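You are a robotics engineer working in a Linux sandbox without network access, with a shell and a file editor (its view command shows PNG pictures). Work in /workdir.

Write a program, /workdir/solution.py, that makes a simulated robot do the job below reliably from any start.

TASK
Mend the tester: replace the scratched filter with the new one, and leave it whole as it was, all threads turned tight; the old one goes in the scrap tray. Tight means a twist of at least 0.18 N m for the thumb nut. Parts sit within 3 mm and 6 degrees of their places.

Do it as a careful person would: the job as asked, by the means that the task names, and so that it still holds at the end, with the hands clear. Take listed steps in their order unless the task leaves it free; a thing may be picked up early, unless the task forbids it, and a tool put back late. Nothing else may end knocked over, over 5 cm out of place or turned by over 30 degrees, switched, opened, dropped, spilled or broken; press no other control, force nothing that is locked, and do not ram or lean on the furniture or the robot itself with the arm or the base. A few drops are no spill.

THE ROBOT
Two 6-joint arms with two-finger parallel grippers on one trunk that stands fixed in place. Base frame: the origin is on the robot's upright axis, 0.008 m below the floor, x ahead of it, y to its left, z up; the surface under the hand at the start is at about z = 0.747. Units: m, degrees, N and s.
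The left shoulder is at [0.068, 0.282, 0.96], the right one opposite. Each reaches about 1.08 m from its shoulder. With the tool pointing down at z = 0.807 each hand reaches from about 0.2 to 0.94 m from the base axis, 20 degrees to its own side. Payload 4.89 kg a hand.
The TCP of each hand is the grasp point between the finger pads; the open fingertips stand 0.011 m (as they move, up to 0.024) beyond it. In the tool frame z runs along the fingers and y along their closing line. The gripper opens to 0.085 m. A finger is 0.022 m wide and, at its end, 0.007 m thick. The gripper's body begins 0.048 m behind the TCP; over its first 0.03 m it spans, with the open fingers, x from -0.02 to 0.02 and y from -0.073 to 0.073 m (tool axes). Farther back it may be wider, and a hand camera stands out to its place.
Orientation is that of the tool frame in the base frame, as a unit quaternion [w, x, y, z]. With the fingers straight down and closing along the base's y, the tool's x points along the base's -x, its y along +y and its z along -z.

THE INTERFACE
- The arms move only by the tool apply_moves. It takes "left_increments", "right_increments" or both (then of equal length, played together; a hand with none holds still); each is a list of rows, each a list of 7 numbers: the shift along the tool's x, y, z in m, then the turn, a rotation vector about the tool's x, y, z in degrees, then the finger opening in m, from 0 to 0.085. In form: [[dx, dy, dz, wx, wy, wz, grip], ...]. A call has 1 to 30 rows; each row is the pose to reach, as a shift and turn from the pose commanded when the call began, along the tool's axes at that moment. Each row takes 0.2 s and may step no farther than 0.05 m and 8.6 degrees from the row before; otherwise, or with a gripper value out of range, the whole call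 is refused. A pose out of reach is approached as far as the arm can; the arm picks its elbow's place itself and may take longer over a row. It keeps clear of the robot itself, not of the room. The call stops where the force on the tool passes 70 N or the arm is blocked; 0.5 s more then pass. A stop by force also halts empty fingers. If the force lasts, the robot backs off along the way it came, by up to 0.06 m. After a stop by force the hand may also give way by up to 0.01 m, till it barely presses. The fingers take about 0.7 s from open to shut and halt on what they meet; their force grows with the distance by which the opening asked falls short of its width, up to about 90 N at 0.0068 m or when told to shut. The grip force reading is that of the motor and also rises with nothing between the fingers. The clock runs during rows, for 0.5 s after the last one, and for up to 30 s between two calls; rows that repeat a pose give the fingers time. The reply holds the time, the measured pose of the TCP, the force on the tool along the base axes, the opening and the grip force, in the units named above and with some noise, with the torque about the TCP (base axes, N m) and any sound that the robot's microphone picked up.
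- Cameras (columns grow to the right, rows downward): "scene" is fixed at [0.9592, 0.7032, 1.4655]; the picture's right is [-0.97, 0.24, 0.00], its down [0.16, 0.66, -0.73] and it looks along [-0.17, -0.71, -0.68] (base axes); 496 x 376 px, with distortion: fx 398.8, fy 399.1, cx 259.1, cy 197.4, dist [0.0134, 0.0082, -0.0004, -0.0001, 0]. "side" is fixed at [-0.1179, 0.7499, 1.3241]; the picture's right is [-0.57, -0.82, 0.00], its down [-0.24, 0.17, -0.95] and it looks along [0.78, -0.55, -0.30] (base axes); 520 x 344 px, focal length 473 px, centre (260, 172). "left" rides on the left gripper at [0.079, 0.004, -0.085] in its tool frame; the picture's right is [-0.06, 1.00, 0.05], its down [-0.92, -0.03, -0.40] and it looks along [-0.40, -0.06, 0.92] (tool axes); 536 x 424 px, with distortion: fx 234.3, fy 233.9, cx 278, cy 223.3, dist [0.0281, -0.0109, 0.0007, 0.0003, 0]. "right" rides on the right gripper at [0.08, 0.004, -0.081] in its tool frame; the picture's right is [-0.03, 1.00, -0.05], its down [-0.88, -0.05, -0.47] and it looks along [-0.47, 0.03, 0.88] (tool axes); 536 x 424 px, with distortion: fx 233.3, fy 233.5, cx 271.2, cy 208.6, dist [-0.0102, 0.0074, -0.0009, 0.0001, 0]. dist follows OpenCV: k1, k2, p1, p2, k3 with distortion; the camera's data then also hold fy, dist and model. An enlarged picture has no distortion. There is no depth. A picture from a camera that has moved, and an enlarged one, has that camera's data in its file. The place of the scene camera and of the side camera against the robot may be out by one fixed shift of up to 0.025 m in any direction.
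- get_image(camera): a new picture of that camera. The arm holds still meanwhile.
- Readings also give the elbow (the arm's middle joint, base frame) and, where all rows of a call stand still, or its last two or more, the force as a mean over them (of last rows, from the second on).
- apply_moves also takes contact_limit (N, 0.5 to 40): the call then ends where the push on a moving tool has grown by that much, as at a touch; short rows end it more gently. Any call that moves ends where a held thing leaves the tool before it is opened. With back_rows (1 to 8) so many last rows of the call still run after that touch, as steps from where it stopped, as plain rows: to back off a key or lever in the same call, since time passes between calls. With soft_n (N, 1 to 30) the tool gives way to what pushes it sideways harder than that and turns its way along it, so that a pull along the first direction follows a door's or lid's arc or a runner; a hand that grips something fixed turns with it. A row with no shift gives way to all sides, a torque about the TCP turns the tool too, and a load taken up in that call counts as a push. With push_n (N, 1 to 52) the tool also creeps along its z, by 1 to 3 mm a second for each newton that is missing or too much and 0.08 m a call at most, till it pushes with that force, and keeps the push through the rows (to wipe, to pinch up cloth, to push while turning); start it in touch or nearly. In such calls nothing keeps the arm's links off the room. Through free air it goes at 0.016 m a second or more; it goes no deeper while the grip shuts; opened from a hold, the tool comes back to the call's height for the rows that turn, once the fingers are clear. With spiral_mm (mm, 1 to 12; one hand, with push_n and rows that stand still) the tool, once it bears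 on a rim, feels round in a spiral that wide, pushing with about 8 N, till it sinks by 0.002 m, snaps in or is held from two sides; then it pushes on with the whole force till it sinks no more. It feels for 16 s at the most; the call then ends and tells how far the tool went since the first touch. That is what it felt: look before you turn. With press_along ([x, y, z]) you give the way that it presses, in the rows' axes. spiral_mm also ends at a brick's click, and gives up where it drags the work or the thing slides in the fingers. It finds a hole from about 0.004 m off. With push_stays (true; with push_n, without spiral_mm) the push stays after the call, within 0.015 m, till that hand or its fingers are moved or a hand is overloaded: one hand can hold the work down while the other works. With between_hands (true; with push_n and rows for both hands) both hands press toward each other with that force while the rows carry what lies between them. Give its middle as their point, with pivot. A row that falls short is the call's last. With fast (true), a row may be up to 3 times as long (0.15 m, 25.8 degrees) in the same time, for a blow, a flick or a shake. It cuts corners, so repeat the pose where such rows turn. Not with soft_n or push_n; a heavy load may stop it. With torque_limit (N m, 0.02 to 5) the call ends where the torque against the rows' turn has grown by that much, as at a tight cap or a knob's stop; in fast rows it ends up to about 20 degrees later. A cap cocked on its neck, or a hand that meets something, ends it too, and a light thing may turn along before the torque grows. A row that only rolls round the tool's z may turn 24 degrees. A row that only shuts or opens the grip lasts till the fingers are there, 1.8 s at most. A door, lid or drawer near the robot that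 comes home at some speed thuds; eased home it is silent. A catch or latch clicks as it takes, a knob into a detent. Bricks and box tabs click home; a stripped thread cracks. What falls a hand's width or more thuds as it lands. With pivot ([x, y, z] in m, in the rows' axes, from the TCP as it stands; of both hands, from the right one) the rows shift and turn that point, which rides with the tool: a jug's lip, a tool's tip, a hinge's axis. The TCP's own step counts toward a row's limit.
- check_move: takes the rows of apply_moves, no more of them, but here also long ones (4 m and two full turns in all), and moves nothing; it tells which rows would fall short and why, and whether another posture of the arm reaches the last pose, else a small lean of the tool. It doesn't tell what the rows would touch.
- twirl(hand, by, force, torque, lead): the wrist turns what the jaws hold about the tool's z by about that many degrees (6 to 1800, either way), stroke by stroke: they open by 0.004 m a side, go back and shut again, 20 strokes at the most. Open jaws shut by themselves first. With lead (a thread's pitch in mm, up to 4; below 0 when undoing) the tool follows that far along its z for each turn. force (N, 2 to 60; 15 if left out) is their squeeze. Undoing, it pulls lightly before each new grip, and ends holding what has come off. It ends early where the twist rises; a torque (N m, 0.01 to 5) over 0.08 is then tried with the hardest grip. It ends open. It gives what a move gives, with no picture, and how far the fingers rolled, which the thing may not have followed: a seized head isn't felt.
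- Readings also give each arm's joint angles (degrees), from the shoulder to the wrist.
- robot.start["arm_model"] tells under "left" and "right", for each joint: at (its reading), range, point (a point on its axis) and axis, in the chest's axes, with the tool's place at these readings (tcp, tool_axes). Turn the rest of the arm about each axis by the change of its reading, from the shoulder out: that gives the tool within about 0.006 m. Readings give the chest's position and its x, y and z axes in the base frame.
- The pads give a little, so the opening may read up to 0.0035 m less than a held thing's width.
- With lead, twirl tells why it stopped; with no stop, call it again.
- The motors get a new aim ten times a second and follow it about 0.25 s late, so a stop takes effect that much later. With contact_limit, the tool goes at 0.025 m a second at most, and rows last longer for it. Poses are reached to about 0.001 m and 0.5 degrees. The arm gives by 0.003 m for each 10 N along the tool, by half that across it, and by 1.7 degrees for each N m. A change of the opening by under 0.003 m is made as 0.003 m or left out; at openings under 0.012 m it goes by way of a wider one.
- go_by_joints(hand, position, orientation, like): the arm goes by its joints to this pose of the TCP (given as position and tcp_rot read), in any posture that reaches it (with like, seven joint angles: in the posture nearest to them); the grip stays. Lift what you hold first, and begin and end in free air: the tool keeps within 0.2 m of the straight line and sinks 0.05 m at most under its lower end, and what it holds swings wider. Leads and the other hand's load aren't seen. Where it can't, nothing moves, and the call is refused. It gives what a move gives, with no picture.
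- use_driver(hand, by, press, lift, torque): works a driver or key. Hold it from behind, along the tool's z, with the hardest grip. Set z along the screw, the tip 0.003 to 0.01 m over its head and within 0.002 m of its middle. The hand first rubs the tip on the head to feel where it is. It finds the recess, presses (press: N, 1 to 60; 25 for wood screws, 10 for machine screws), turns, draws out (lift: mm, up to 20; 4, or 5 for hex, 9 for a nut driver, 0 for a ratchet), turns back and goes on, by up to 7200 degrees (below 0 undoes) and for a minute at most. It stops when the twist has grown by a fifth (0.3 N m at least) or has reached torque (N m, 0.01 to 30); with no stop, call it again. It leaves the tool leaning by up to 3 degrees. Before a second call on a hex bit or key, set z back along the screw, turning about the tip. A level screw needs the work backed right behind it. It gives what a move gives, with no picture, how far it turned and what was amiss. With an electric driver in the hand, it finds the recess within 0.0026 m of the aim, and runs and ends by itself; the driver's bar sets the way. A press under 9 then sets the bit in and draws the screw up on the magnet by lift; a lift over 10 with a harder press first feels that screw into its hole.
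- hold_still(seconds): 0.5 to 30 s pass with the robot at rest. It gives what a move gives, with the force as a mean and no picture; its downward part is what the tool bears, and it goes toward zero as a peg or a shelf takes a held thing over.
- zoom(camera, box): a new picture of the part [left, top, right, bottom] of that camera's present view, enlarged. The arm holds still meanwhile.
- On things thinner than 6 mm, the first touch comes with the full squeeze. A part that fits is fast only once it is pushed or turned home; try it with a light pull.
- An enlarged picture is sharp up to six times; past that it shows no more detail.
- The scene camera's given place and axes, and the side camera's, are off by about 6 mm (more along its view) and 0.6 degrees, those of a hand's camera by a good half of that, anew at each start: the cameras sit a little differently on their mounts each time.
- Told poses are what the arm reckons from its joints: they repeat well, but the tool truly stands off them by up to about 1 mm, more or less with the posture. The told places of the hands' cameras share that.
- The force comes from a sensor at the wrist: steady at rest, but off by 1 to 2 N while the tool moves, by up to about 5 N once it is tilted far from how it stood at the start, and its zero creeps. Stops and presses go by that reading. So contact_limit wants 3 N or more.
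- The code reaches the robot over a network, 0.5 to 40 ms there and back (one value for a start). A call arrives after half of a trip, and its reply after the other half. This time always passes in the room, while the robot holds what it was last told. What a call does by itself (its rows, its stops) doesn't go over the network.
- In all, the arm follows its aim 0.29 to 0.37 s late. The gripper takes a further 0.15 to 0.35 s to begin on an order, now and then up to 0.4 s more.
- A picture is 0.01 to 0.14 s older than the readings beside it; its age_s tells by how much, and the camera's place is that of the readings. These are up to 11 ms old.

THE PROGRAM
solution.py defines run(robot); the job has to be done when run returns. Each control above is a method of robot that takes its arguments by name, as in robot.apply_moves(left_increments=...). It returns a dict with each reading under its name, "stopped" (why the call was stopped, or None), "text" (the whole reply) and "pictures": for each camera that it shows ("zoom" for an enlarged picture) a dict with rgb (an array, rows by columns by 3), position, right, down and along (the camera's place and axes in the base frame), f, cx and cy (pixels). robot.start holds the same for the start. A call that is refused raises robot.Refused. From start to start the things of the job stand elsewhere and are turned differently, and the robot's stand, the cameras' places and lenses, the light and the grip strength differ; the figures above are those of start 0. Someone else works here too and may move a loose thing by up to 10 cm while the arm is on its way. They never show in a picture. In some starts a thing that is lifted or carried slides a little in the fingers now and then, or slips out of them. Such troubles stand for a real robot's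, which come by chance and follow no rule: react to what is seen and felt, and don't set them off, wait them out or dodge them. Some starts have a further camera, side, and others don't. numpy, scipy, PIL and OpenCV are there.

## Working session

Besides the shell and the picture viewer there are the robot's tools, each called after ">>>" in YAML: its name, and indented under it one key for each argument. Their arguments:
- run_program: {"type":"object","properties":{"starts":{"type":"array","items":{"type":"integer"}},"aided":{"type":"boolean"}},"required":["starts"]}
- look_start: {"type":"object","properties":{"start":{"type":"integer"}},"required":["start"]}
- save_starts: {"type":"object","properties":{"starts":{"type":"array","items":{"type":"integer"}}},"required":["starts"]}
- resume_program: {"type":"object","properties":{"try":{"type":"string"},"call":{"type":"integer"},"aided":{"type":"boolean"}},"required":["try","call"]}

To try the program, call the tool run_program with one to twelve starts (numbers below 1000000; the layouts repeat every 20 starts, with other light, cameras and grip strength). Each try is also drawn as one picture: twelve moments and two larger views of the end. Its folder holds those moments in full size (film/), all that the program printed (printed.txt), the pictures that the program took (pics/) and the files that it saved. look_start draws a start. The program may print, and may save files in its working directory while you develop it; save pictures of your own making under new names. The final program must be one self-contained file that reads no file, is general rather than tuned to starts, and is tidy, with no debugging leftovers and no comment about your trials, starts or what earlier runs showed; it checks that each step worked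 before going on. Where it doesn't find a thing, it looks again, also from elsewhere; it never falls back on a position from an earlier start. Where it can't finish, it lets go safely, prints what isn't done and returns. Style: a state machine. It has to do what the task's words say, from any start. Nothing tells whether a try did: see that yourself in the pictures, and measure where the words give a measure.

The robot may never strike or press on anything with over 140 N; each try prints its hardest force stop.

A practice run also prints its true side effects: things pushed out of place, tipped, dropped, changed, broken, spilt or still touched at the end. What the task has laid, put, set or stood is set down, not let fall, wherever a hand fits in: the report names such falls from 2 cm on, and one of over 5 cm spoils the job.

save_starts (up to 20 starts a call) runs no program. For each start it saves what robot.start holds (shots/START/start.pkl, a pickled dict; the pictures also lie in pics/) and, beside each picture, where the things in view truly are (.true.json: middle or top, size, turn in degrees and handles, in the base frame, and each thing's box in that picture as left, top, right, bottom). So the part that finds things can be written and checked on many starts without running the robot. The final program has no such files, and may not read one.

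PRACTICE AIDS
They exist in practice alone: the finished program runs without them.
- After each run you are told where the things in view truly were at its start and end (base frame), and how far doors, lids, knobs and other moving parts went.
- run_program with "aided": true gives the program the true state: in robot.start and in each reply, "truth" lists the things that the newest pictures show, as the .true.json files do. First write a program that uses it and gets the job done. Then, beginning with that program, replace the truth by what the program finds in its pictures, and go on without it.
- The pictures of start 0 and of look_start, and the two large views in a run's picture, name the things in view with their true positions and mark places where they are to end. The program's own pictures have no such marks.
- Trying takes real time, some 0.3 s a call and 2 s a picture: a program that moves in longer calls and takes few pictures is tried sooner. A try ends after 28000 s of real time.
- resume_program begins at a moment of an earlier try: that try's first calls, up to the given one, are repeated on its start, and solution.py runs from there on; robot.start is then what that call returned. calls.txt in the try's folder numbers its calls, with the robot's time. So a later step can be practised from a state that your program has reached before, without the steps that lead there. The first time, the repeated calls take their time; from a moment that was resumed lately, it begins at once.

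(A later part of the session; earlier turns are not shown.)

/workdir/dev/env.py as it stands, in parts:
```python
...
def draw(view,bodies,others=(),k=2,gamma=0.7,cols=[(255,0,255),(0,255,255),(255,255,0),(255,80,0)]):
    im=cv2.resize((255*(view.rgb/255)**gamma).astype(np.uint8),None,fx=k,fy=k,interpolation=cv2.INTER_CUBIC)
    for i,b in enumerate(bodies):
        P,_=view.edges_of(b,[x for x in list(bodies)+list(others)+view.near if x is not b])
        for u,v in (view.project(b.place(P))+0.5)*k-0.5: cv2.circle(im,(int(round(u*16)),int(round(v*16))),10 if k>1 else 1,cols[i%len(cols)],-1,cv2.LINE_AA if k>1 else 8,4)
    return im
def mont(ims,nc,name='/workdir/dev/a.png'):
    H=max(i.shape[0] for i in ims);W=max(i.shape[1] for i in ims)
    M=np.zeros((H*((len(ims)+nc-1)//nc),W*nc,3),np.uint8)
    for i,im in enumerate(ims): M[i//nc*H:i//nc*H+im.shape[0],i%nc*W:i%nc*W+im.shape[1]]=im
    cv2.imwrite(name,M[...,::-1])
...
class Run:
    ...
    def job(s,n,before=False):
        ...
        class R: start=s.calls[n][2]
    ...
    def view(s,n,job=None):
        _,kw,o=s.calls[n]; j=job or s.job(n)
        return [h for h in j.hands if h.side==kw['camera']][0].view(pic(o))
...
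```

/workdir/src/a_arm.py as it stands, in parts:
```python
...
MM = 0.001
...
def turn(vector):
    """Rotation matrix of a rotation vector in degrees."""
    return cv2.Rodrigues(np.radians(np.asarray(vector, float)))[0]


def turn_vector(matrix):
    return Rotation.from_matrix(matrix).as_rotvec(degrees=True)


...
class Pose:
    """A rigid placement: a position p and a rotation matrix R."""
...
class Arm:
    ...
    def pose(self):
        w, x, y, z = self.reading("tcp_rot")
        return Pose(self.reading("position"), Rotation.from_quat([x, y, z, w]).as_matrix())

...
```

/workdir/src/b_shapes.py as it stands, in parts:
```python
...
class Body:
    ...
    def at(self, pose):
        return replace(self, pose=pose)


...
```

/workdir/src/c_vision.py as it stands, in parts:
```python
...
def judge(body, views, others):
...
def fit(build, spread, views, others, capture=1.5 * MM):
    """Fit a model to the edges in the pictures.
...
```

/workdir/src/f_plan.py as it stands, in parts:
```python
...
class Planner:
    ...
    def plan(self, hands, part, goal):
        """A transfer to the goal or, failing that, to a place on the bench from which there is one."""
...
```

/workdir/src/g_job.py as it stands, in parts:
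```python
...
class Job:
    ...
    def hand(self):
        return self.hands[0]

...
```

```bash
cd /workdir && ls runs/011_start4; grep -n "STATE\|TROUBLE" runs/011_start4/log.txt | cut -c1-110 | awk 'NR%1==0' | sed -n 1,30p; tail -3 runs/011_start4/log.txt; for s in 0 1 5 9 10 12 14 15; do echo == $s; grep -h "^DROP" runs/015_start$s/log.txt | cut -c1-150; done
```

```text
calls.txt
film
film.png
log.txt
pics
printed.txt
rec.pkl
snap.pkl
solution.py
1:STATE SURVEY None @0
26:STATE CHOOSE None @17
27:STATE APPROACH thumb nut @17
35:STATE GRASP thumb nut @21 err [-0.3 -0.3 -0.2] tilt 0
43:STATE UNSCREW thumb nut @27
91:STATE LIFT thumb nut @63
93:STATE CARRY thumb nut @64
102:STATE SET_DOWN thumb nut @69 err [ 0.4 -0.5 -0. ] tilt 1
107:STATE RELEASE thumb nut @72
110:STATE CHOOSE thumb nut @74 err [ 0.9 -0.1 -0.1] tilt 0
111:STATE APPROACH thumb nut @74
122:STATE GRASP thumb nut @79 err [-0.1 -0.3 -0.3] tilt 0
130:STATE UNSCREW thumb nut @85
178:STATE LIFT thumb nut @121
180:STATE CARRY thumb nut @122
190:STATE SET_DOWN thumb nut @127 err [-0.2 -0.6 -0.2] tilt 0
195:STATE RELEASE thumb nut @130
198:STATE CHOOSE thumb nut @132 err [-0.5 -0.5 -0.1] tilt 0
199:STATE APPROACH eyepiece bridge @132
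210:STATE GRASP eyepiece bridge @137 err [-0.6 -0.6 -0.7] tilt 0
218:STATE LIFT eyepiece bridge @143
220:STATE CARRY eyepiece bridge @144
231:STATE SET_DOWN eyepiece bridge @149 err [ 0.  -0.4 -0.3] tilt 0
236:STATE RELEASE eyepiece bridge @152
239:STATE CHOOSE eyepiece bridge @154 err [ 0.3 -0.4 -0.1] tilt 0
240:STATE APPROACH spacer tube @154
252:STATE GRASP spacer tube @158 err [-0.1 -0.  -1.1] tilt 0
260:STATE LIFT spacer tube @164
262:STATE CARRY spacer tube @165
274:STATE SET_DOWN spacer tube @170 err [-0.6 -0.7 -0. ] tilt 1
STATE FINISH thumb nut @542
   #543 t=898.9 l n=16 [413.0 35.8 -178.6|0 0 -31|34.0] 399.5 388.5 1080.4 F -0.3 0.3 0.26 Tz 0.0 w 34.1 0.0 j -18
real time 1429 cpu 23
== 0
DROP thumb nut from [0.795 0.165 0.899] to [0.816, 0.06, 0.77] h 14 tilt 90 base [ 65. -54.  14.] board [ 20. -77.  14.] 65
DROP thumb nut from [0.789 0.157 0.9  ] to [0.792, 0.16, 0.765] h 9 tilt 0 base [-34. -99.   9.] board [-88. -96.   9.] 124
DROP eyepiece bridge from [0.823 0.297 0.911] to [0.826, 0.288, 0.777] h 22 tilt 0 base [-175.  -91.   22.] board [-221.  -51.   22.] 154
DROP spacer tube from [0.779 0.166 0.917] to [0.827, 0.192, 0.766] h 10 tilt 90 base [-75. -70.  10.] board [-120.  -57.   10.] 184
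DROP spacer tube from [0.779 0.166 0.917] to [0.775, 0.113, 0.766] h 10 tilt 90 base [  19. -107.   10.] board [ -39. -117.   10.] 214
DROP stage plate from [0.854 0.192 0.905] to [0.708, 0.112, 0.751] h -6 tilt 0 base [  34. -177.   -6.] board [ -43. -188.   -6.] 244
DROP scratched filter from [ 0.902 -0.12   0.921] to [0.895, -0.072, 0.763] h 7 tilt 0 base [187.  57.   7.] board [165.  -2.   7.] 286
== 1
DROP thumb nut from [0.883 0.169 0.89 ] to [0.873, 0.167, 0.754] h 7 tilt 0 base [-58.  81.   7.] board [-74.  58.   7.] 78
DROP thumb nut from [0.875 0.058 0.889] to [0.882, 0.054, 0.867] h 129 tilt 90 base [ 49.  22. 129.] board [ 30.  -7. 129.] 152
DROP eyepiece bridge from [0.712 0.215 0.901] to [0.722, 0.178, 0.765] h 19 tilt 0 base [-159.  -45.   19.] board [-180.  -67.   19.] 182
DROP spacer tube from [0.732 0.113 0.908] to [0.952, -0.386, 0.005] h -801 tilt 90 base [ 484. -184. -801.] board [ 458. -227. -801.] 212
DROP spacer tube from [0.721 0.111 0.907] to [0.753, 0.095, 0.772] h 27 tilt 0 base [-66. -68.  27.] board [-88. -93.  27.] 242
DROP stage plate from [0.711 0.215 0.895] to [0.763, 0.219, 0.76] h 14 tilt 0 base [-170.   17.   14.] board [-189.   -5.   14.] 272
DROP scratched filter from [ 0.903 -0.02   0.912] to [0.926, 0.007, 0.752] h 5 tilt 0 base [119.  33.   5.] board [99.  1.  5.] 315
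== 5
DROP thumb nut from [0.818 0.031 0.914] to [0.544, 0.137, 0.755] h 4 tilt 90 base [ -91. -304.    4.] board [ -80. -312.    4.] 82
DROP thumb nut from [ 0.843 -0.007  0.894] to [0.69, -0.196, 0.749] h -2 tilt 180 base [ 253. -173.   -2.] board [ 277. -218.   -2.] 152
DROP eyepiece bridge from [0.789 0.265 0.906] to [0.803, 0.221, 0.768] h 17 tilt 4 base [-164.  -38.   17.] board [-123.  -39.   17.] 182
DROP spacer tube from [0.748 0.176 0.913] to [0.559, 0.116, 0.75] h -1 tilt 90 base [ -69. -290.   -1.] board [ -57. -300.   -1.] 212
DROP spacer tube from [0.795 0.092 0.913] to [0.651, 0.051, 0.75] h -1 tilt 90 base [   1. -200.   -1.] board [  23. -218.   -1.] 242
DROP stage plate from [0.772 0.325 0.9  ] to [0.781, 0.307, 0.775] h 24 tilt 8 base [-253.  -56.   24.] board [-213.  -48.   24.] 272
== 9
DROP thumb nut from [0.83  0.064 0.902] to [0.728, 0.034, 0.756] h -4 tilt 0 base [  72. -152.   -4.] board [  28. -151.   -4.] 71
DROP thumb nut from [0.827 0.005 0.901] to [0.834, 0.009, 0.767] h 8 tilt 0 base [ 95. -39.   8.] board [ 74. -44.   8.] 133
DROP eyepiece bridge from [0.775 0.289 0.913] to [0.789, 0.268, 0.778] h 20 tilt 0 base [-181.  -96.   20.] board [-207.  -44.   20.] 163
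DROP spacer tube from [0.746 0.155 0.92 ] to [0.785, 0.154, 0.785] h 27 tilt 0 base [-59. -96.  27.] board [-88. -69.  27.] 193
DROP spacer tube from [0.807 0.098 0.92 ] to [0.724, 0.056, 0.763] h 4 tilt 77 base [  48. -158.    4.] board [   4. -151.    4.] 223
DROP stage plate from [0.781 0.278 0.908] to [0.808, 0.24, 0.794] h 37 tilt 3 base [-152.  -75.   37.] board [-174.  -29.   37.] 253
DROP scratched filter from [ 0.892 -0.085  0.905] to [0.886, -0.034, 0.765] h 6 tilt 0 base [138.  16.   6.] board [128.   3.   6.] 295
DROP new filter from [ 0.922 -0.079  0.895] to [0.928, -0.076, 0.765] h 6 tilt 0 base [181.  63.   6.] board [180.  40.   6.] 323
== 10
DROP thumb nut from [ 0.721 -0.084  0.906] to [0.744, -0.141, 0.757] h 14 tilt 90 base [149. -41.  14.] board [129.  -8.  14.] 68
DROP thumb nut from [ 0.717 -0.101  0.886] to [0.729, -0.098, 0.751] h 8 tilt 0 base [110. -67.   8.] board [ 90. -33.   8.] 130
DROP eyepiece bridge from [0.793 0.148 0.898] to [0.73, 0.137, 0.754] h 11 tilt 180 base [-124. -129.   11.] board [-146.  -89.   11.] 160
DROP spacer tube from [ 0.734 -0.083  0.905] to [0.708, -0.045, 0.753] h 10 tilt 90 base [  63. -103.   10.] board [ 42. -67.  10.] 190
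DROP spacer tube from [ 0.712 -0.112  0.905] to [0.71, -0.114, 0.771] h 29 tilt 0 base [131. -82.  29.] board [110. -48.  29.] 220
DROP stage plate from [0.8   0.099 0.893] to [0.772, 0.059, 0.765] h 22 tilt 138 base [-58. -66.  22.] board [-78. -28.  22.] 250
DROP scratched filter from [ 0.733 -0.278  0.908] to [0.728, -0.271, 0.754] h 11 tilt 180 base [283. -22.  11.] board [264.   8.  11.] 292
DROP new filter from [ 0.784 -0.187  0.877] to [0.785, -0.187, 0.75] h 7 tilt 0 base [184.  12.   7.] board [166.  45.   7.] 320
== 12
DROP thumb nut from [ 0.673 -0.101  0.894] to [0.607, -0.184, 0.76] h 9 tilt 180 base [-187.   75.    9.] board [-83. 100.   9.] 71
DROP thumb nut from [0.726 0.011 0.913] to [0.721, 0.01, 0.879] h 130 tilt 150 base [ 35.  15. 130.] board [134.  26. 130.] 138
DROP eyepiece bridge from [ 0.641 -0.015  0.905] to [0.56, 0.01, 0.751] h 0 tilt 180 base [ -8. 173.  -0.] board [101. 187.  -0.] 168
DROP spacer tube from [0.639 0.015 0.914] to [0.638, 0.015, 0.779] h 28 tilt 0 base [17. 98. 28.] board [122. 110.  28.] 198
DROP spacer tube from [0.65  0.017 0.913] to [0.677, 0.073, 0.761] h 10 tilt 90 base [85. 76. 10.] board [188.  83.  10.] 228
DROP stage plate from [ 0.641 -0.016  0.899] to [0.603, -0.015, 0.764] h 13 tilt 179 base [-22. 125.  13.] board [ 85. 139.  13.] 258
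DROP scratched filter from [ 0.71  -0.147  0.916] to [0.74, -0.218, 0.758] h 7 tilt 0 base [-185.  -65.    7.] board [-90. -39.   7.] 291
DROP new filter from [ 0.726 -0.027  0.914] to [0.743, -0.047, 0.793] h 42 tilt 0 base [-16. -22.  42.] board [82. -7. 42.] 319
== 14
DROP thumb nut from [0.685 0.06  0.911] to [0.691, 0.069, 0.757] h 8 tilt 0 base [ -4. -75.   8.] board [62. -8.  8.] 64
DROP thumb nut from [0.728 0.03  0.891] to [0.654, -0.003, 0.757] h 8 tilt 0 base [  51. -136.    8.] board [130. -54.   8.] 130
DROP eyepiece bridge from [0.629 0.316 0.904] to [0.655, 0.267, 0.766] h 17 tilt 5 base [-206.  -37.   17.] board [-144.  -20.   17.] 160
DROP spacer tube from [0.672 0.034 0.911] to [0.674, 0.037, 0.776] h 27 tilt 0 base [  21. -102.   27.] board [ 92. -29.  27.] 190
DROP spacer tube from [0.672 0.034 0.911] to [0.698, 0.033, 0.776] h 27 tilt 0 base [ 33. -81.  27.] board [99. -5. 27.] 220
DROP stage plate from [0.693 0.209 0.898] to [0.743, 0.158, 0.79] h 42 tilt 8 base [-70.   8.  42.] board [-22.  56.  42.] 250
== 15
DROP thumb nut from [0.676 0.089 0.884] to [0.652, 0.063, 0.749] h 8 tilt 180 base [-26. -59.   8.] board [-88. -43.   8.] 78
DROP thumb nut from [0.616 0.049 0.883] to [0.655, -0.049, 0.749] h 8 tilt 180 base [ 90. -60.   8.] board [ 28. -48.   8.] 140
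DROP eyepiece bridge from [0.677 0.11  0.895] to [0.529, 0.068, 0.746] h 5 tilt 8 base [ -36. -187.    5.] board [-101. -170.    5.] 170
DROP spacer tube from [0.588 0.066 0.902] to [0.606, 0.037, 0.75] h 10 tilt 90 base [  -1. -109.   10.] board [-64. -93.  10.] 200
DROP spacer tube from [0.65  0.024 0.903] to [0.637, -0.021, 0.75] h 10 tilt 90 base [ 60. -78.  10.] board [ -2. -64.  10.] 230
DROP stage plate from [0.667 0.13  0.889] to [0.598, 0.146, 0.753] h 13 tilt 173 base [-114. -113.   13.] board [-178.  -94.   13.] 260
DROP scratched filter from [ 0.755 -0.088  0.905] to [0.744, -0.132, 0.747] h 6 tilt 180 base [179.  29.   6.] board [119.  39.   6.] 302
DROP new filter from [0.797 0.028 0.794] to [0.793, 0.027, 0.747] h 6 tilt 0 base [16. 85.  6.] board [-42. 100.   6.] 330
```

View /workdir/runs/011_start4/film.png

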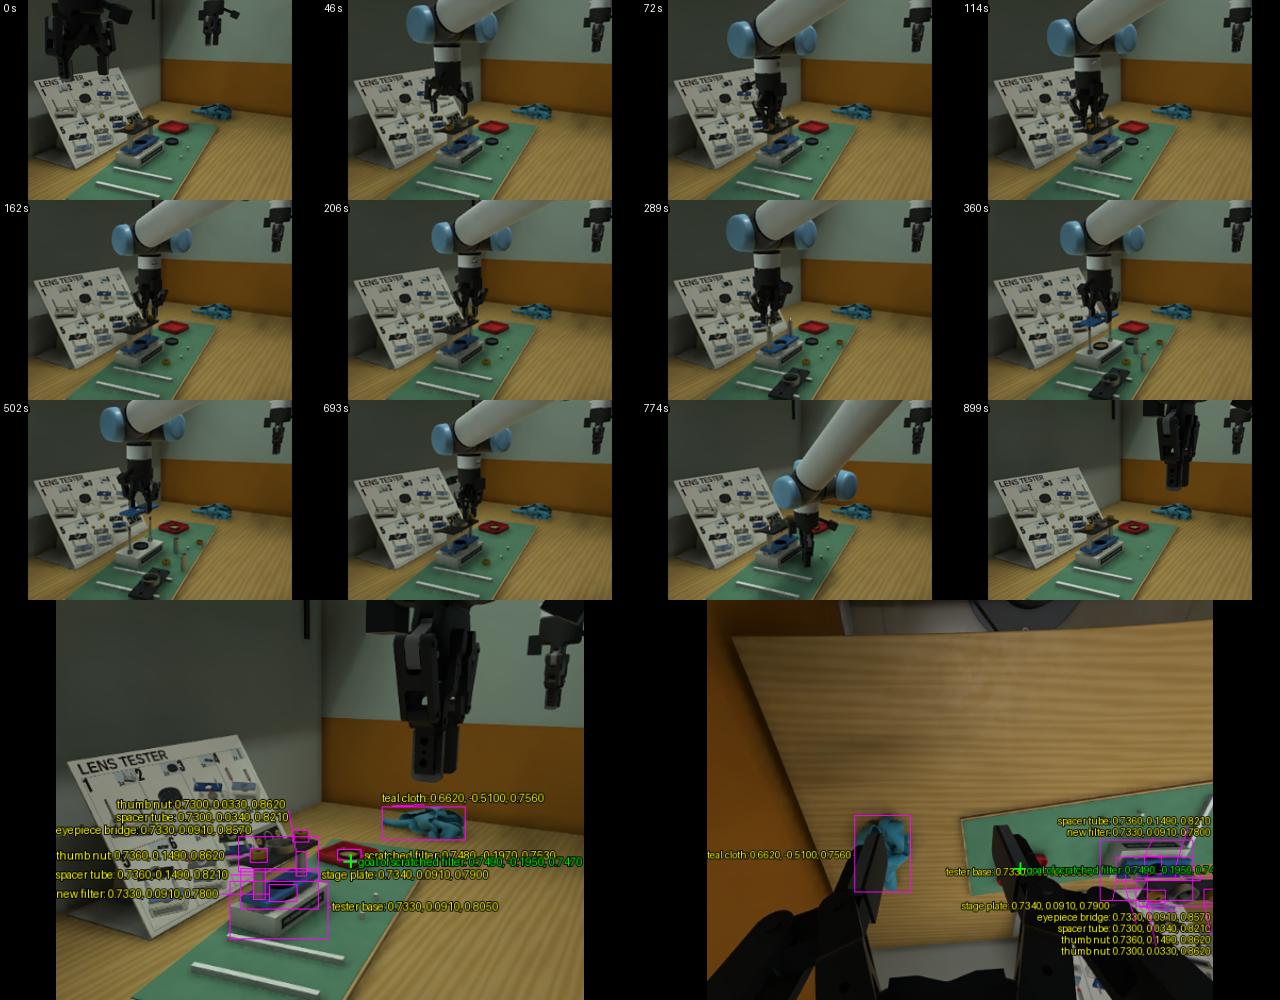

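```bash
cd /workdir && sed -n 1,62p runs/011_start4/log.txt | cut -c1-190
```

```text
STATE SURVEY None @0
boards [(array([0.686, 0.017, 0.744]), -85, 0.69, 0.78), (array([0.687, 0.019, 0.742]), 95, 0.49, 0.51), (array([ 0.694, -0.07 ,  0.745]), -85, 0.46, 0.61), (array([ 0.691, -0.061,  0.749]),
   #1 t=4.3 l n=9 [17.3 -230.0 25.8|0 0 0|85.0] 620.3 185.3 1045.2 F -0.04 -0.34 -0.16 Tz 0.01 w 85.2 0.0 j 10
   #2 get_image left
   #3 t=6.3 r n=6 [-36.8 94.4 63.5|0 0 0|85.0] 651.2 -153.2 1044.4 F 0.05 0.24 -0.2 Tz 0.01 w 85.2 0.2 j 12
   #4 get_image right
boards [(array([0.685, 0.016, 0.747]), -84, 0.68, 0.79), (array([0.687, 0.016, 0.743]), 96, 0.48, 0.48), (array([ 0.694, -0.068,  0.748]), -84, 0.48, 0.62), (array([ 0.694, -0.063,  0.748]),
seek_tester [(0.47, array([0.73 , 0.089, 0.746])), (0.48, array([0.73 , 0.089, 0.746])), (0.24, array([0.742, 0.086, 0.747])), (0.19, array([0.734, 0.137, 0.749]))]
   #5 t=12.8 r n=10 [251.4 -237.2 -35.6|0 0 0|85.0] 399.3 -389.3 1079.6 F -0.1 0.0 -0.1 Tz 0.0 w 85.2 0.0 j -18
   #6 t=16.5 l n=15 [-111.1 -86.8 116.4|0 0 -84|85.0] 731.9 98.9 928.0 F 0.14 0.04 0.14 Tz 0.02 w 85.2 0.1 j 99
   #7 zoom left [108, 62, 406, 297]
   #8 t=20.7 l n=17 [-112.2 59.9 -40.0|0 -0 100|85.0] 683.6 216.7 968.5 F 0.07 0.37 -0.29 Tz 0.0 w 85.2 0.0 j -10
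   #9 zoom left [73, 161, 271, 318]
   #10 t=23.4 l n=10 [-0.2 -220.0 -0.0|0 -0 -0|85.0] 623.3 4.7 968.6 F -0.02 0.44 0.14 Tz 0.01 w 85.2 0.0 j 9
   #11 zoom left [270, 145, 464, 299]
   #12 t=27.5 l n=17 [-78.2 100.3 40.1|-0 -0 100|85.0] 726.0 80.4 928.7 F 0.24 0.05 -0.26 Tz 0.0 w 85.2 0.0 j -99
   #13 zoom left [108, 54, 407, 290]
calibrated left [ 1.7 -4.1 -3. ] [-0.05 -0.06 -0.21] 0.8903805162586175 0.9635316269962256
   #14 t=30.1 l n=1 [0.0 0.0 0.0|0 0 0|0.0] 725.9 80.4 928.7 F 0.25 -0.09 -0.25 Tz -0.01 w 0.0 31.9 j -99
   #15 t=34.2 l n=17 [7.6 -18.9 27.4|-0 0 -99|0.0] 712.9 95.4 900.7 F 0.54 0.46 0.21 Tz 0.01 w 0.0 31.9 j -1
   #16 t=37.7 l n=25 [0.2 -0.1 23.9|-0 0 0|0.0] cont=3.0 712.6 95.5 890.2 F 0.0 0.5 0.4 Tz 0.02 w 0.0 33.6 j -1 stopped:row 15 : the force on the tool changed by as much as 
touch [0.     0.     0.0012]
   #17 t=38.8 l n=2 [0.1 -0.4 -28.8|-0 0 0|0.0] 712.0 95.1 919.2 F 0.5 0.2 -0.5 Tz 0.0 w 0.0 31.6 j 0
seek scrap tray [(array([ 0.749, -0.197,  0.743]), 0.67, 0.88, 1.0), (array([ 0.749, -0.196,  0.743]), 0.67, 0.88, 1.0), (array([ 0.749, -0.196,  0.743]), 0.66, 0.88, 1.0), (array([ 0.749, -
seek new filter [(array([ 0.692, -0.061,  0.743]), 0.46, 0.95, 0.86), (array([0.803, 0.114, 0.743]), 0.0, 0.0, 0.0), (array([0.805, 0.107, 0.743]), 0.0, 0.0, 0.0), (array([ 0.936, -0.121,  0
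STATE CHOOSE None @17
STATE APPROACH thumb nut @17
   #18 t=46.2 l n=12 [-7.8 56.1 3.9|0 -0 61|85.0] 735.8 146.4 914.8 F 0.43 -0.07 0.1 Tz 0.0 w 85.2 0.1 j -66
   #19 get_image left
track new filter [ 3.2 -0.7  0. ] 0.74 0.95 0.31
   #20 zoom left [117, 136, 404, 363]
tester [ 0.1  -0.21  0.  ] 0.0 0.95
   #21 zoom left [217, 188, 324, 273]
part [-0.08  0.19  0.12] 0.94 1.0 1.0
STATE GRASP thumb nut @21 err [-0.3 -0.3 -0.2] tilt 0
   #22 t=48.0 l n=1 [0.0 0.0 0.0|0 0 0|34.0] 735.7 146.3 914.7 F 0.59 -0.08 0.1 Tz 0.0 w 34.1 0.1 j -66
   #23 t=49.3 l n=3 [0.1 0.0 18.9|0 -0 -0|34.0] 735.9 146.4 896.4 F 0.4 -0.3 0.8 Tz 0.02 w 34.1 0.0 j -66
   #24 t=51.0 l n=5 [0.1 -0.0 15.3|0 -0 -0|34.0] cont=4.0 735.4 146.9 881.0 F 0.4 -0.1 0.4 Tz 0.02 w 34.1 0.1 j -66
   #25 t=52.3 l n=3 [0.0 0.0 0.0|0 0 0|34.0] 735.4 146.9 881.1 F 0.53 -0.16 0.31 Tz 0.01 w 34.1 0.1 j -66
   #26 t=53.6 l n=1 [0.0 0.0 0.0|0 0 0|22.0] 735.5 147.0 881.1 F 0.72 -0.1 0.25 Tz 0.03 w 25.2 16.8 j -66
   #27 zoom left [221, 218, 329, 302]
hold thumb nut [-0.33  0.03  0.05] [-0.   -0.45 -0.  ] 0.98 1.0 0.59
STATE UNSCREW thumb nut @27
   #28 t=56.3 l n=10 [0.0 0.0 -0.8|0 0 -234|22.0] 735.9 146.5 881.7 F 0.5 0.5 0.7 Tz -0.02 w 25.2 16.3 j 168
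left 0.010777375731570338 [([0.736, 0.147, 0.863], 141.0, 0), ([0.731, 0.031, 0.862], -92.0, 0)] [([0.733, 0.089, 0.805], -92.0, 0)]
   #29 t=57.6 l n=1 [0.0 0.0 0.0|0 0 0|34.0] 735.9 146.5 881.7 F 0.03 0.14 0.37 Tz 0.0 w 34.5 0.1 j 168
   #30 t=61.3 l n=15 [0.0 0.0 0.0|0 0 336|34.0] 735.7 146.2 881.6 F 0.3 0.1 -0.1 Tz 0.01 w 34.5 0.0 j -168
   #31 t=62.6 l n=1 [0.0 0.0 0.0|0 0 0|22.0] 735.7 146.5 881.6 F 0.18 0.23 -0.12 Tz 0.03 w 25.6 16.9 j -168
   #32 t=66.3 l n=15 [0.0 0.0 -1.2|0 0 -336|22.0] 735.8 146.4 882.5 F -0.2 0.0 0.5 Tz -0.02 w 25.6 21.8 j 168
left 0.009976021527466239 [([0.736, 0.147, 0.864], 116.0, 0), ([0.731, 0.031, 0.862], -92.0, 0)] [([0.733, 0.089, 0.805], -92.0, 0)]
   #33 t=67.6 l n=1 [0.0 0.0 0.0|0 0 0|34.0] 735.7 146.4 882.5 F 0.11 0.28 0.54 Tz 0.01 w 34.5 0.1 j 168
   #34 t=71.3 l n=15 [0.0 0.0 0.0|0 0 336|34.0] 735.6 146.2 882.5 F 0.0 0.0 -0.3 Tz 0.01 w 34.5 0.1 j -168
   #35 t=72.4 l n=1 [0.0 0.0 0.0|0 0 0|22.0] 735.6 146.3 882.5 F 0.09 0.63 -0.1 Tz 0.02 w 26.0 17.1 j -168
   #36 t=76.1 l n=15 [0.0 0.0 -1.2|0 0 -336|22.0] 735.5 146.8 883.6 F -0.4 -0.5 0.1 Tz -0.02 w 26.0 17.0 j 168
left 0.008877405247475711 [([0.736, 0.147, 0.865], 91.0, 0), ([0.731, 0.031, 0.862], -92.0, 0)] [([0.733, 0.089, 0.805], -92.0, 0)]
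   #37 t=77.4 l n=1 [0.0 0.0 0.0|0 0 0|34.0] 735.5 146.8 883.7 F -0.22 -0.02 -0.08 Tz 0.01 w 34.1 0.1 j 168
   #38 t=81.1 l n=15 [0.0 0.0 0.0|0 0 336|34.0] 735.3 146.6 883.4 F 0.9 0.3 0.1 Tz -0.01 w 34.1 0.0 j -168
   #39 t=82.4 l n=1 [0.0 0.0 0.0|0 0 0|22.0] 735.3 146.6 883.5 F 0.94 0.2 0.15 Tz -0.01 w 26.0 21.0 j -168
   #40 t=86.0 l n=15 [0.0 0.0 -1.2|0 0 -336|22.0] 735.4 147.0 884.8 F 0.1 0.7 -0.2 Tz -0.01 w 26.0 20.9 j 168
left 0.007675934755455915 [([0.736, 0.147, 0.866], 67.0, 0), ([0.731, 0.032, 0.862], -92.0, 0)] [([0.733, 0.089, 0.805], -92.0, 0)]
   #41 t=87.1 l n=2 [0.0 0.0 -1.8|0 0 0|22.0] 735.4 146.8 884.9 F 0.6 -0.1 -2.4 Tz 0.02 w 26.0 21.0 j 168
   #42 t=88.4 l n=3 [0.0 0.0 0.0|0 0 0|22.0] 735.4 146.8 884.9 F 0.29 -0.14 -2.71 Tz 0.01 w 26.0 20.3 j 168
```

```bash
cd /workdir && awk '/STATE INSERT thumb nut/{c++} c==1' runs/011_start13/log.txt | grep -v "zoom\|^left" | sed -n '1,12p;38,78p' | cut -c1-170
```

```text
STATE INSERT thumb nut @416 err [-0.   0.8 -0.9] tilt 0
tester [-0.11  0.34  0.  ] 0.11 0.68
   #418 t=648.8 l n=4 [0.1 -0.2 8.0|0 -0 -0|21.5] 654.4 230.0 909.3 F -0.39 0.34 -0.01 Tz 0.02 w 25.6 18.2 j 165
   #420 t=650.0 l n=3 [0.0 0.0 0.0|0 0 0|21.5] 654.4 230.0 909.4 F -0.41 0.35 -0.05 Tz 0.02 w 25.6 17.5 j 165
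   #421 t=652.3 l n=12 [0.1 0.1 11.0|0 -0 0|21.5] cont=3.0 654.9 229.4 902.6 F -0.6 0.6 -0.2 Tz -0.01 w 25.2 17.6 j 165 stopped:row 9 ( the force on the tool changed by a
entered [ 0.2511 -0.1482 -6.7224]
STATE SCREW thumb nut @421
   #422 t=653.3 l n=2 [0.0 0.0 0.7|0 0 0|21.5] 654.8 229.7 903.8 F -0.6 0.4 -0.1 Tz 0.0 w 25.2 17.9 j 165
   #424 t=657.0 l n=15 [0.0 0.0 1.2|0 0 333|21.5] torq=0.1 654.2 228.6 901.8 F 0.1 -1.3 -1.8 Tz 0.02 w 25.2 17.7 j -168
   #425 t=658.2 l n=1 [0.0 0.0 0.0|0 0 0|33.5] 654.3 229.4 902.5 F -0.47 -0.85 -0.69 Tz -0.02 w 33.1 0.1 j -168
   #426 t=661.8 l n=15 [0.0 0.0 0.0|0 0 -336|33.5] 654.1 229.4 902.4 F -0.5 0.1 0.3 Tz -0.01 w 33.1 0.1 j 168
   #427 t=663.0 l n=1 [0.0 0.0 0.0|0 0 0|21.5] 654.1 228.9 902.9 F -1.07 -1.05 0.55 Tz 0.0 w 24.8 17.4 j 168
   #461 t=734.6 l n=19 [0.0 0.0 0.3|0 0 75|21.5] torq=0.1 654.5 228.9 894.5 F -1.4 0.5 3.6 Tz 0.02 w 24.8 18.5 j -168
   #462 t=735.8 l n=1 [0.0 0.0 0.0|0 0 0|33.5] 654.5 229.1 893.6 F -0.82 0.36 1.27 Tz 0.01 w 34.1 0.0 j -168
   #463 t=739.5 l n=15 [0.0 0.0 0.0|0 0 -336|33.5] 654.6 229.5 894.1 F -0.5 0.7 0.5 Tz 0.01 w 34.1 0.1 j 168
   #464 t=740.9 l n=1 [0.0 0.0 0.0|0 0 0|21.5] 654.5 229.0 894.2 F -0.42 0.27 0.61 Tz 0.0 w 25.2 17.7 j 168
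   #466 t=747.5 l n=30 [0.0 0.0 0.4|0 0 120|21.5] torq=0.1 654.6 229.0 893.8 F 2.0 -1.9 0.5 Tz 0.03 w 25.2 18.0 j 48
   #468 t=751.0 l n=30 [0.0 0.0 0.4|0 0 120|21.5] torq=0.1 654.9 229.1 893.6 F -0.5 0.0 0.5 Tz -0.09 w 25.2 17.7 j -3 stopped:row 14 : the torque grew by the amount asked
[([0.528, 0.291, 0.765], 27.0, 0), ([0.655, 0.229, 0.875], -3.0, 0)] [([0.641, 0.284, 0.819], -76.0, 0)]
   #469 t=752.2 l n=1 [0.0 0.0 0.0|0 0 0|33.5] 654.9 229.1 893.7 F -0.4 0.35 0.48 Tz 0.0 w 34.5 0.1 j -3
   #470 t=753.0 l n=1 [0.0 0.0 0.0|0 0 -3|33.5] 654.9 229.1 893.6 F -0.5 0.4 0.2 Tz 0.0 w 34.5 0.2 j 0
   #471 t=754.9 l n=1 [0.0 0.0 0.0|0 0 0|17.5] 654.9 229.1 893.7 F -0.63 0.51 0.51 Tz -0.01 w 25.6 36.3 j 0
   #472 t=755.9 l n=2 [0.0 0.0 6.0|0 0 0|17.5] 654.9 229.1 893.7 F -3.7 1.0 13.6 Tz -0.01 w 25.6 35.7 j 0
   #473 t=756.8 l n=1 [0.0 0.0 0.0|0 0 2|17.5] 654.9 229.1 893.6 F -3.9 1.3 13.3 Tz 0.09 w 25.6 35.9 j -2
[([0.528, 0.291, 0.765], 27.0, 0), ([0.655, 0.229, 0.875], -4.0, 0)] [([0.641, 0.284, 0.819], -76.0, 0)]
   #474 t=757.6 l n=1 [0.0 0.0 0.0|0 0 2|17.5] 654.9 229.1 893.6 F -4.0 1.2 13.2 Tz 0.13 w 25.6 35.7 j -3
[([0.528, 0.291, 0.765], 27.0, 0), ([0.655, 0.229, 0.875], -6.0, 0)] [([0.641, 0.284, 0.819], -76.0, 0)]
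   #475 t=758.4 l n=1 [0.0 0.0 0.0|0 0 2|17.5] 654.8 229.1 893.5 F -4.1 1.5 13.3 Tz 0.16 w 25.2 37.1 j -6
[([0.528, 0.291, 0.765], 27.0, 0), ([0.655, 0.229, 0.875], -8.0, 0)] [([0.641, 0.284, 0.819], -76.0, 0)]
   #476 t=759.2 l n=1 [0.0 0.0 0.0|0 0 2|17.5] 655.0 229.1 893.4 F -3.9 1.3 13.5 Tz 0.18 w 25.2 35.6 j -8
[([0.528, 0.291, 0.765], 27.0, 0), ([0.655, 0.229, 0.875], -10.0, 0)] [([0.641, 0.284, 0.819], -76.0, 0)]
   #477 t=760.0 l n=1 [0.0 0.0 0.0|0 0 2|17.5] 655.0 229.1 893.3 F -3.6 1.1 13.6 Tz 0.15 w 25.2 36.3 j -9
[([0.528, 0.291, 0.765], 27.0, 0), ([0.655, 0.229, 0.875], -11.0, 0)] [([0.641, 0.284, 0.819], -76.0, 0)]
   #478 t=760.9 l n=1 [0.0 0.0 0.0|0 0 2|17.5] 655.0 229.1 893.2 F -4.2 0.8 13.1 Tz 0.16 w 25.2 36.7 j -12
[([0.528, 0.291, 0.765], 27.0, 0), ([0.655, 0.229, 0.875], -13.0, 0)] [([0.641, 0.284, 0.819], -76.0, 0)]
   #479 t=761.7 l n=1 [0.0 0.0 0.0|0 0 2|17.5] 654.9 228.8 892.8 F -3.7 1.0 13.2 Tz 0.19 w 25.2 35.9 j -13
[([0.528, 0.291, 0.765], 27.0, 0), ([0.655, 0.229, 0.875], -14.0, 0)] [([0.641, 0.284, 0.819], -76.0, 0)]
   #480 t=762.5 l n=1 [0.0 0.0 0.0|0 0 2|17.5] 655.1 228.8 892.7 F -2.7 0.8 10.9 Tz 0.18 w 25.2 35.7 j -15
[([0.528, 0.291, 0.765], 27.0, 0), ([0.655, 0.229, 0.875], -14.0, 0)] [([0.641, 0.284, 0.819], -76.0, 0)]
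   #481 t=763.3 l n=1 [0.0 0.0 0.0|0 0 2|17.5] 655.3 228.7 892.5 F -2.0 0.5 9.9 Tz 0.16 w 25.2 34.8 j -18
[([0.528, 0.291, 0.765], 27.0, 0), ([0.655, 0.229, 0.875], -14.0, 0)] [([0.641, 0.284, 0.819], -76.0, 0)]
   #482 t=764.1 l n=1 [0.0 0.0 0.0|0 0 2|17.5] 655.3 228.7 892.3 F -0.8 -1.9 10.2 Tz 0.13 w 24.8 34.2 j -20
[([0.528, 0.291, 0.765], 27.0, 0), ([0.655, 0.229, 0.875], -14.0, 0)] [([0.641, 0.284, 0.819], -76.0, 0)]
   #483 t=765.0 l n=1 [0.0 0.0 0.0|0 0 2|17.5] 655.3 228.7 892.1 F -1.0 -1.4 10.8 Tz 0.21 w 24.8 34.5 j -21
[([0.528, 0.291, 0.765], 27.0, 0), ([0.655, 0.229, 0.875], -14.0, 0)] [([0.641, 0.284, 0.819], -76.0, 0)]
   #484 t=765.8 l n=1 [0.0 0.0 0.0|0 0 2|17.5] 655.4 228.6 892.0 F -1.5 -1.6 11.3 Tz 0.24 w 24.8 34.3 j -23
[([0.528, 0.291, 0.765], 27.0, 0), ([0.655, 0.229, 0.875], -15.0, 0)] [([0.641, 0.284, 0.819], -76.0, 0)]
   #485 t=766.6 l n=1 [0.0 0.0 0.0|0 0 2|17.5] 655.4 228.6 891.9 F -0.7 -1.8 10.9 Tz 0.24 w 24.4 34.0 j -25
[([0.528, 0.291, 0.765], 27.0, 0), ([0.655, 0.229, 0.875], -16.0, 0)] [([0.641, 0.284, 0.819], -76.0, 0)]
   #486 t=767.4 l n=1 [0.0 0.0 0.0|0 0 2|17.5] 655.4 228.6 891.8 F -1.5 -1.4 11.3 Tz 0.27 w 24.4 34.6 j -28
[([0.528, 0.291, 0.765], 27.0, 0), ([0.655, 0.229, 0.875], -18.0, 0)] [([0.641, 0.284, 0.819], -76.0, 0)]
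   #487 t=768.2 l n=1 [0.0 0.0 0.0|0 0 2|17.5] 655.4 228.5 891.8 F -1.1 -1.5 9.2 Tz 0.31 w 24.4 33.9 j -29
[([0.528, 0.291, 0.765], 27.0, 0), ([0.655, 0.229, 0.875], -19.0, 0)] [([0.641, 0.284, 0.819], -76.0, 0)]
```

```bash
cd /workdir && cat > dev/t_hold.py <<'E'
exec(open('/workdir/dev/env.py').read())
def note(*a): pass
import collections
D=collections.defaultdict(list)
for name in sys.argv[1:]:
    r=Run(name)
    for i,(n,st,_) in enumerate(r.S):
        if st in('LIFT','UNSCREW','SET_DOWN','INSERT') and r.calls[n][0]=='zoom':
            j=r.job(n); h=j.hand; part=j.part; tool=h.pose; hold=j.plan.hold; v=r.view(n,j)
            def build(x): return [part.at(tool @ Pose(x[:3], turn(x[3:])) @ hold)], Pose()
            b0=part.at(tool@hold)
            others=[] 
            m=judge(build(fit(build,[4*MM,.2*MM,4*MM,0,5,0],[v],others,4*MM))[0][0],[v],others); m0=judge(b0,[v],others)
            d=(m.body.middle-b0.middle)@tool.R*1e3; a=turn_vector(m.body.pose.R@b0.pose.R.T)@tool.R
            D[part.name].append((d[0],d[2],a[1],m0.edges,m.edges,m.seen))
            if max(abs(d[0]),abs(d[2]),abs(a[1]))>1.3: print(name,n,st,part.name,np.round(D[part.name][-1],2))
for k,v in D.items(): v=np.array(v); print(k,len(v),'med',np.median(v,0).round(2),'mad',(1.48*np.median(abs(v-np.median(v,0)),0)).round(2))
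E
python dev/t_hold.py 011_start{3,4,6,7,8,13} 015_start{0,1,5,9,10,12,14,15}; grep -B6 -A1 TROUBLE runs/015_start5/log.txt | cut -c1-150
```

```text
011_start3 130 SET_DOWN thumb nut [0.21 1.57 0.2  0.08 1.   0.53]
011_start3 168 LIFT spacer tube [ 1.03 -3.2   1.24  0.3   0.64  0.23]
011_start3 174 SET_DOWN spacer tube [ 0.64 -2.32  0.38  0.48  0.84  0.22]
011_start3 233 LIFT scratched filter [-0.    2.2  -0.37  0.29  0.63  0.87]
011_start4 127 SET_DOWN thumb nut [ 0.26  1.41 -0.13  0.12  1.    0.63]
011_start4 164 LIFT spacer tube [-0.6   1.64 -0.99  0.44  0.52  0.24]
011_start4 236 LIFT scratched filter [-0.03  2.22 -0.68  0.21  0.54  0.89]
011_start4 250 SET_DOWN scratched filter [-0.48  2.02 -0.92  0.22  0.69  0.89]
011_start4 322 INSERT spacer tube [-0.66  1.35 -0.35  0.7   1.    0.24]
011_start6 257 LIFT scratched filter [-0.19  1.48 -0.32  0.29  0.56  0.9 ]
011_start6 271 SET_DOWN scratched filter [-0.45  1.57 -0.28  0.29  0.68  0.9 ]
011_start6 285 LIFT new filter [-0.78  2.44  2.22  0.51  0.57  0.92]
011_start6 291 INSERT new filter [ 0.93 -2.4  -0.18  0.38  0.67  0.91]
011_start7 164 LIFT spacer tube [ 0.68 -1.37 -0.52  0.79  0.96  0.22]
011_start7 213 SET_DOWN stage plate [ 0.96  3.43 -0.33  0.11  0.88  0.74]
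011_start7 237 LIFT scratched filter [-1.1   1.68 -0.97  0.55  0.62  0.87]
011_start7 251 SET_DOWN scratched filter [-0.72  1.33 -0.75  0.47  0.74  0.87]
011_start8 124 SET_DOWN thumb nut [-0.48  1.69 -0.32  0.17  0.94  0.6 ]
011_start8 140 LIFT eyepiece bridge [-1.54  1.51 -1.33  0.57  0.62  0.7 ]
011_start8 162 LIFT spacer tube [-0.5   1.42 -0.71  0.65  0.61  0.21]
011_start8 228 LIFT scratched filter [-0.6   3.58 -0.19  0.24  0.59  0.88]
011_start8 242 SET_DOWN scratched filter [-0.02  2.27 -0.18  0.14  0.65  0.87]
011_start13 209 SET_DOWN spacer tube [2.78 2.02 2.36 0.65 0.14 0.32]
011_start13 224 LIFT stage plate [-0.1  -1.37 -1.91  0.38  0.48  0.74]
011_start13 246 LIFT scratched filter [-0.69  2.21  0.04  0.35  0.6   0.88]
011_start13 260 SET_DOWN scratched filter [-0.69  1.88 -0.39  0.33  0.7   0.88]
011_start13 274 LIFT new filter [-1.75  3.84  1.92  0.68  0.55  0.9 ]
011_start13 357 LIFT spacer tube [5.19 3.39 4.11 0.35 0.25 0.39]
015_start0 271 LIFT scratched filter [-0.12  0.7   2.29  0.58  0.76  0.91]
015_start1 336 LIFT new filter [ 1.63 -2.45 -0.51  0.25  0.69  0.92]
015_start9 280 LIFT scratched filter [-0.52 -0.07  1.77  0.7   0.73  0.92]
015_start10 178 LIFT spacer tube [ 0.94 -1.02  1.5   0.29  0.61  0.21]
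015_start10 277 LIFT scratched filter [-0.72  2.34 -0.63  0.36  0.57  0.88]
015_start10 309 LIFT new filter [-0.85  1.49  1.74  0.33  0.49  0.88]
015_start12 186 LIFT spacer tube [ 1.18 -1.54 -0.8   0.52  0.55  0.26]
015_start12 276 LIFT scratched filter [0.14 2.21 0.47 0.26 0.59 0.89]
015_start12 308 LIFT new filter [-1.57  3.74  2.37  0.49  0.6   0.9 ]
015_start15 287 LIFT scratched filter [-0.53  1.58  1.05  0.3   0.55  0.88]
015_start15 319 LIFT new filter [-0.71  2.23  1.93  0.44  0.53  0.89]
thumb nut 48 med [-0.27  0.37 -0.23  0.52  0.98  0.61] mad [0.29 0.48 0.19 0.42 0.02 0.03]
eyepiece bridge 24 med [-0.2   0.38 -0.42  0.61  0.81  0.76] mad [0.37 0.5  0.22 0.18 0.05 0.03]
spacer tube 48 med [ 0.03  0.29 -0.19  0.65  0.9   0.22] mad [0.4  0.74 0.3  0.34 0.14 0.03]
stage plate 26 med [-0.16  0.31 -0.55  0.48  0.69  0.74] mad [0.37 0.48 0.2  0.14 0.14 0.01]
scratched filter 18 med [-0.47  1.78 -0.3   0.31  0.64  0.88] mad [0.4  0.65 0.53 0.1  0.08 0.02]
new filter 13 med [-0.19 -0.09 -0.02  0.49  0.62  0.9 ] mad [0.97 2.35 0.73 0.08 0.1  0.01]
   #290 t=528.8 r n=9 [13.4 30.5 22.3|-3 9 40|85.0] 845.7 58.6 915.2 F 0.45 -0.53 0.67 Tz 0.04 w 85.3 0.0 j 139
   #291 get_image right
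   #292 zoom right [95, 96, 413, 347]
tester [0.11 0.33 0.  ] 0.05 0.87
   #293 zoom right [205, 171, 312, 256]
part [-0.01  0.03  0.  ] 0.74 0.43 1.0
TROUBLE the scratched filter is not where it was
real time 776 cpu 19
```

```bash
cd /workdir && cat > dev/t2.py <<'E'
exec(open('/workdir/dev/env.py').read())
ims=[]
for name,n in (('011_start4',236),('011_start13',274),('015_start1',336),('015_start15',319)):
    r=Run(name); j=r.job(n); v=r.view(n,j); b=j.part.at(j.hand.pose@j.plan.hold)
    ims.append(draw(v,[b],k=1.3,gamma=0.45))
mont(ims,2)
E
python dev/t2.py
```

```text
(no output)
```

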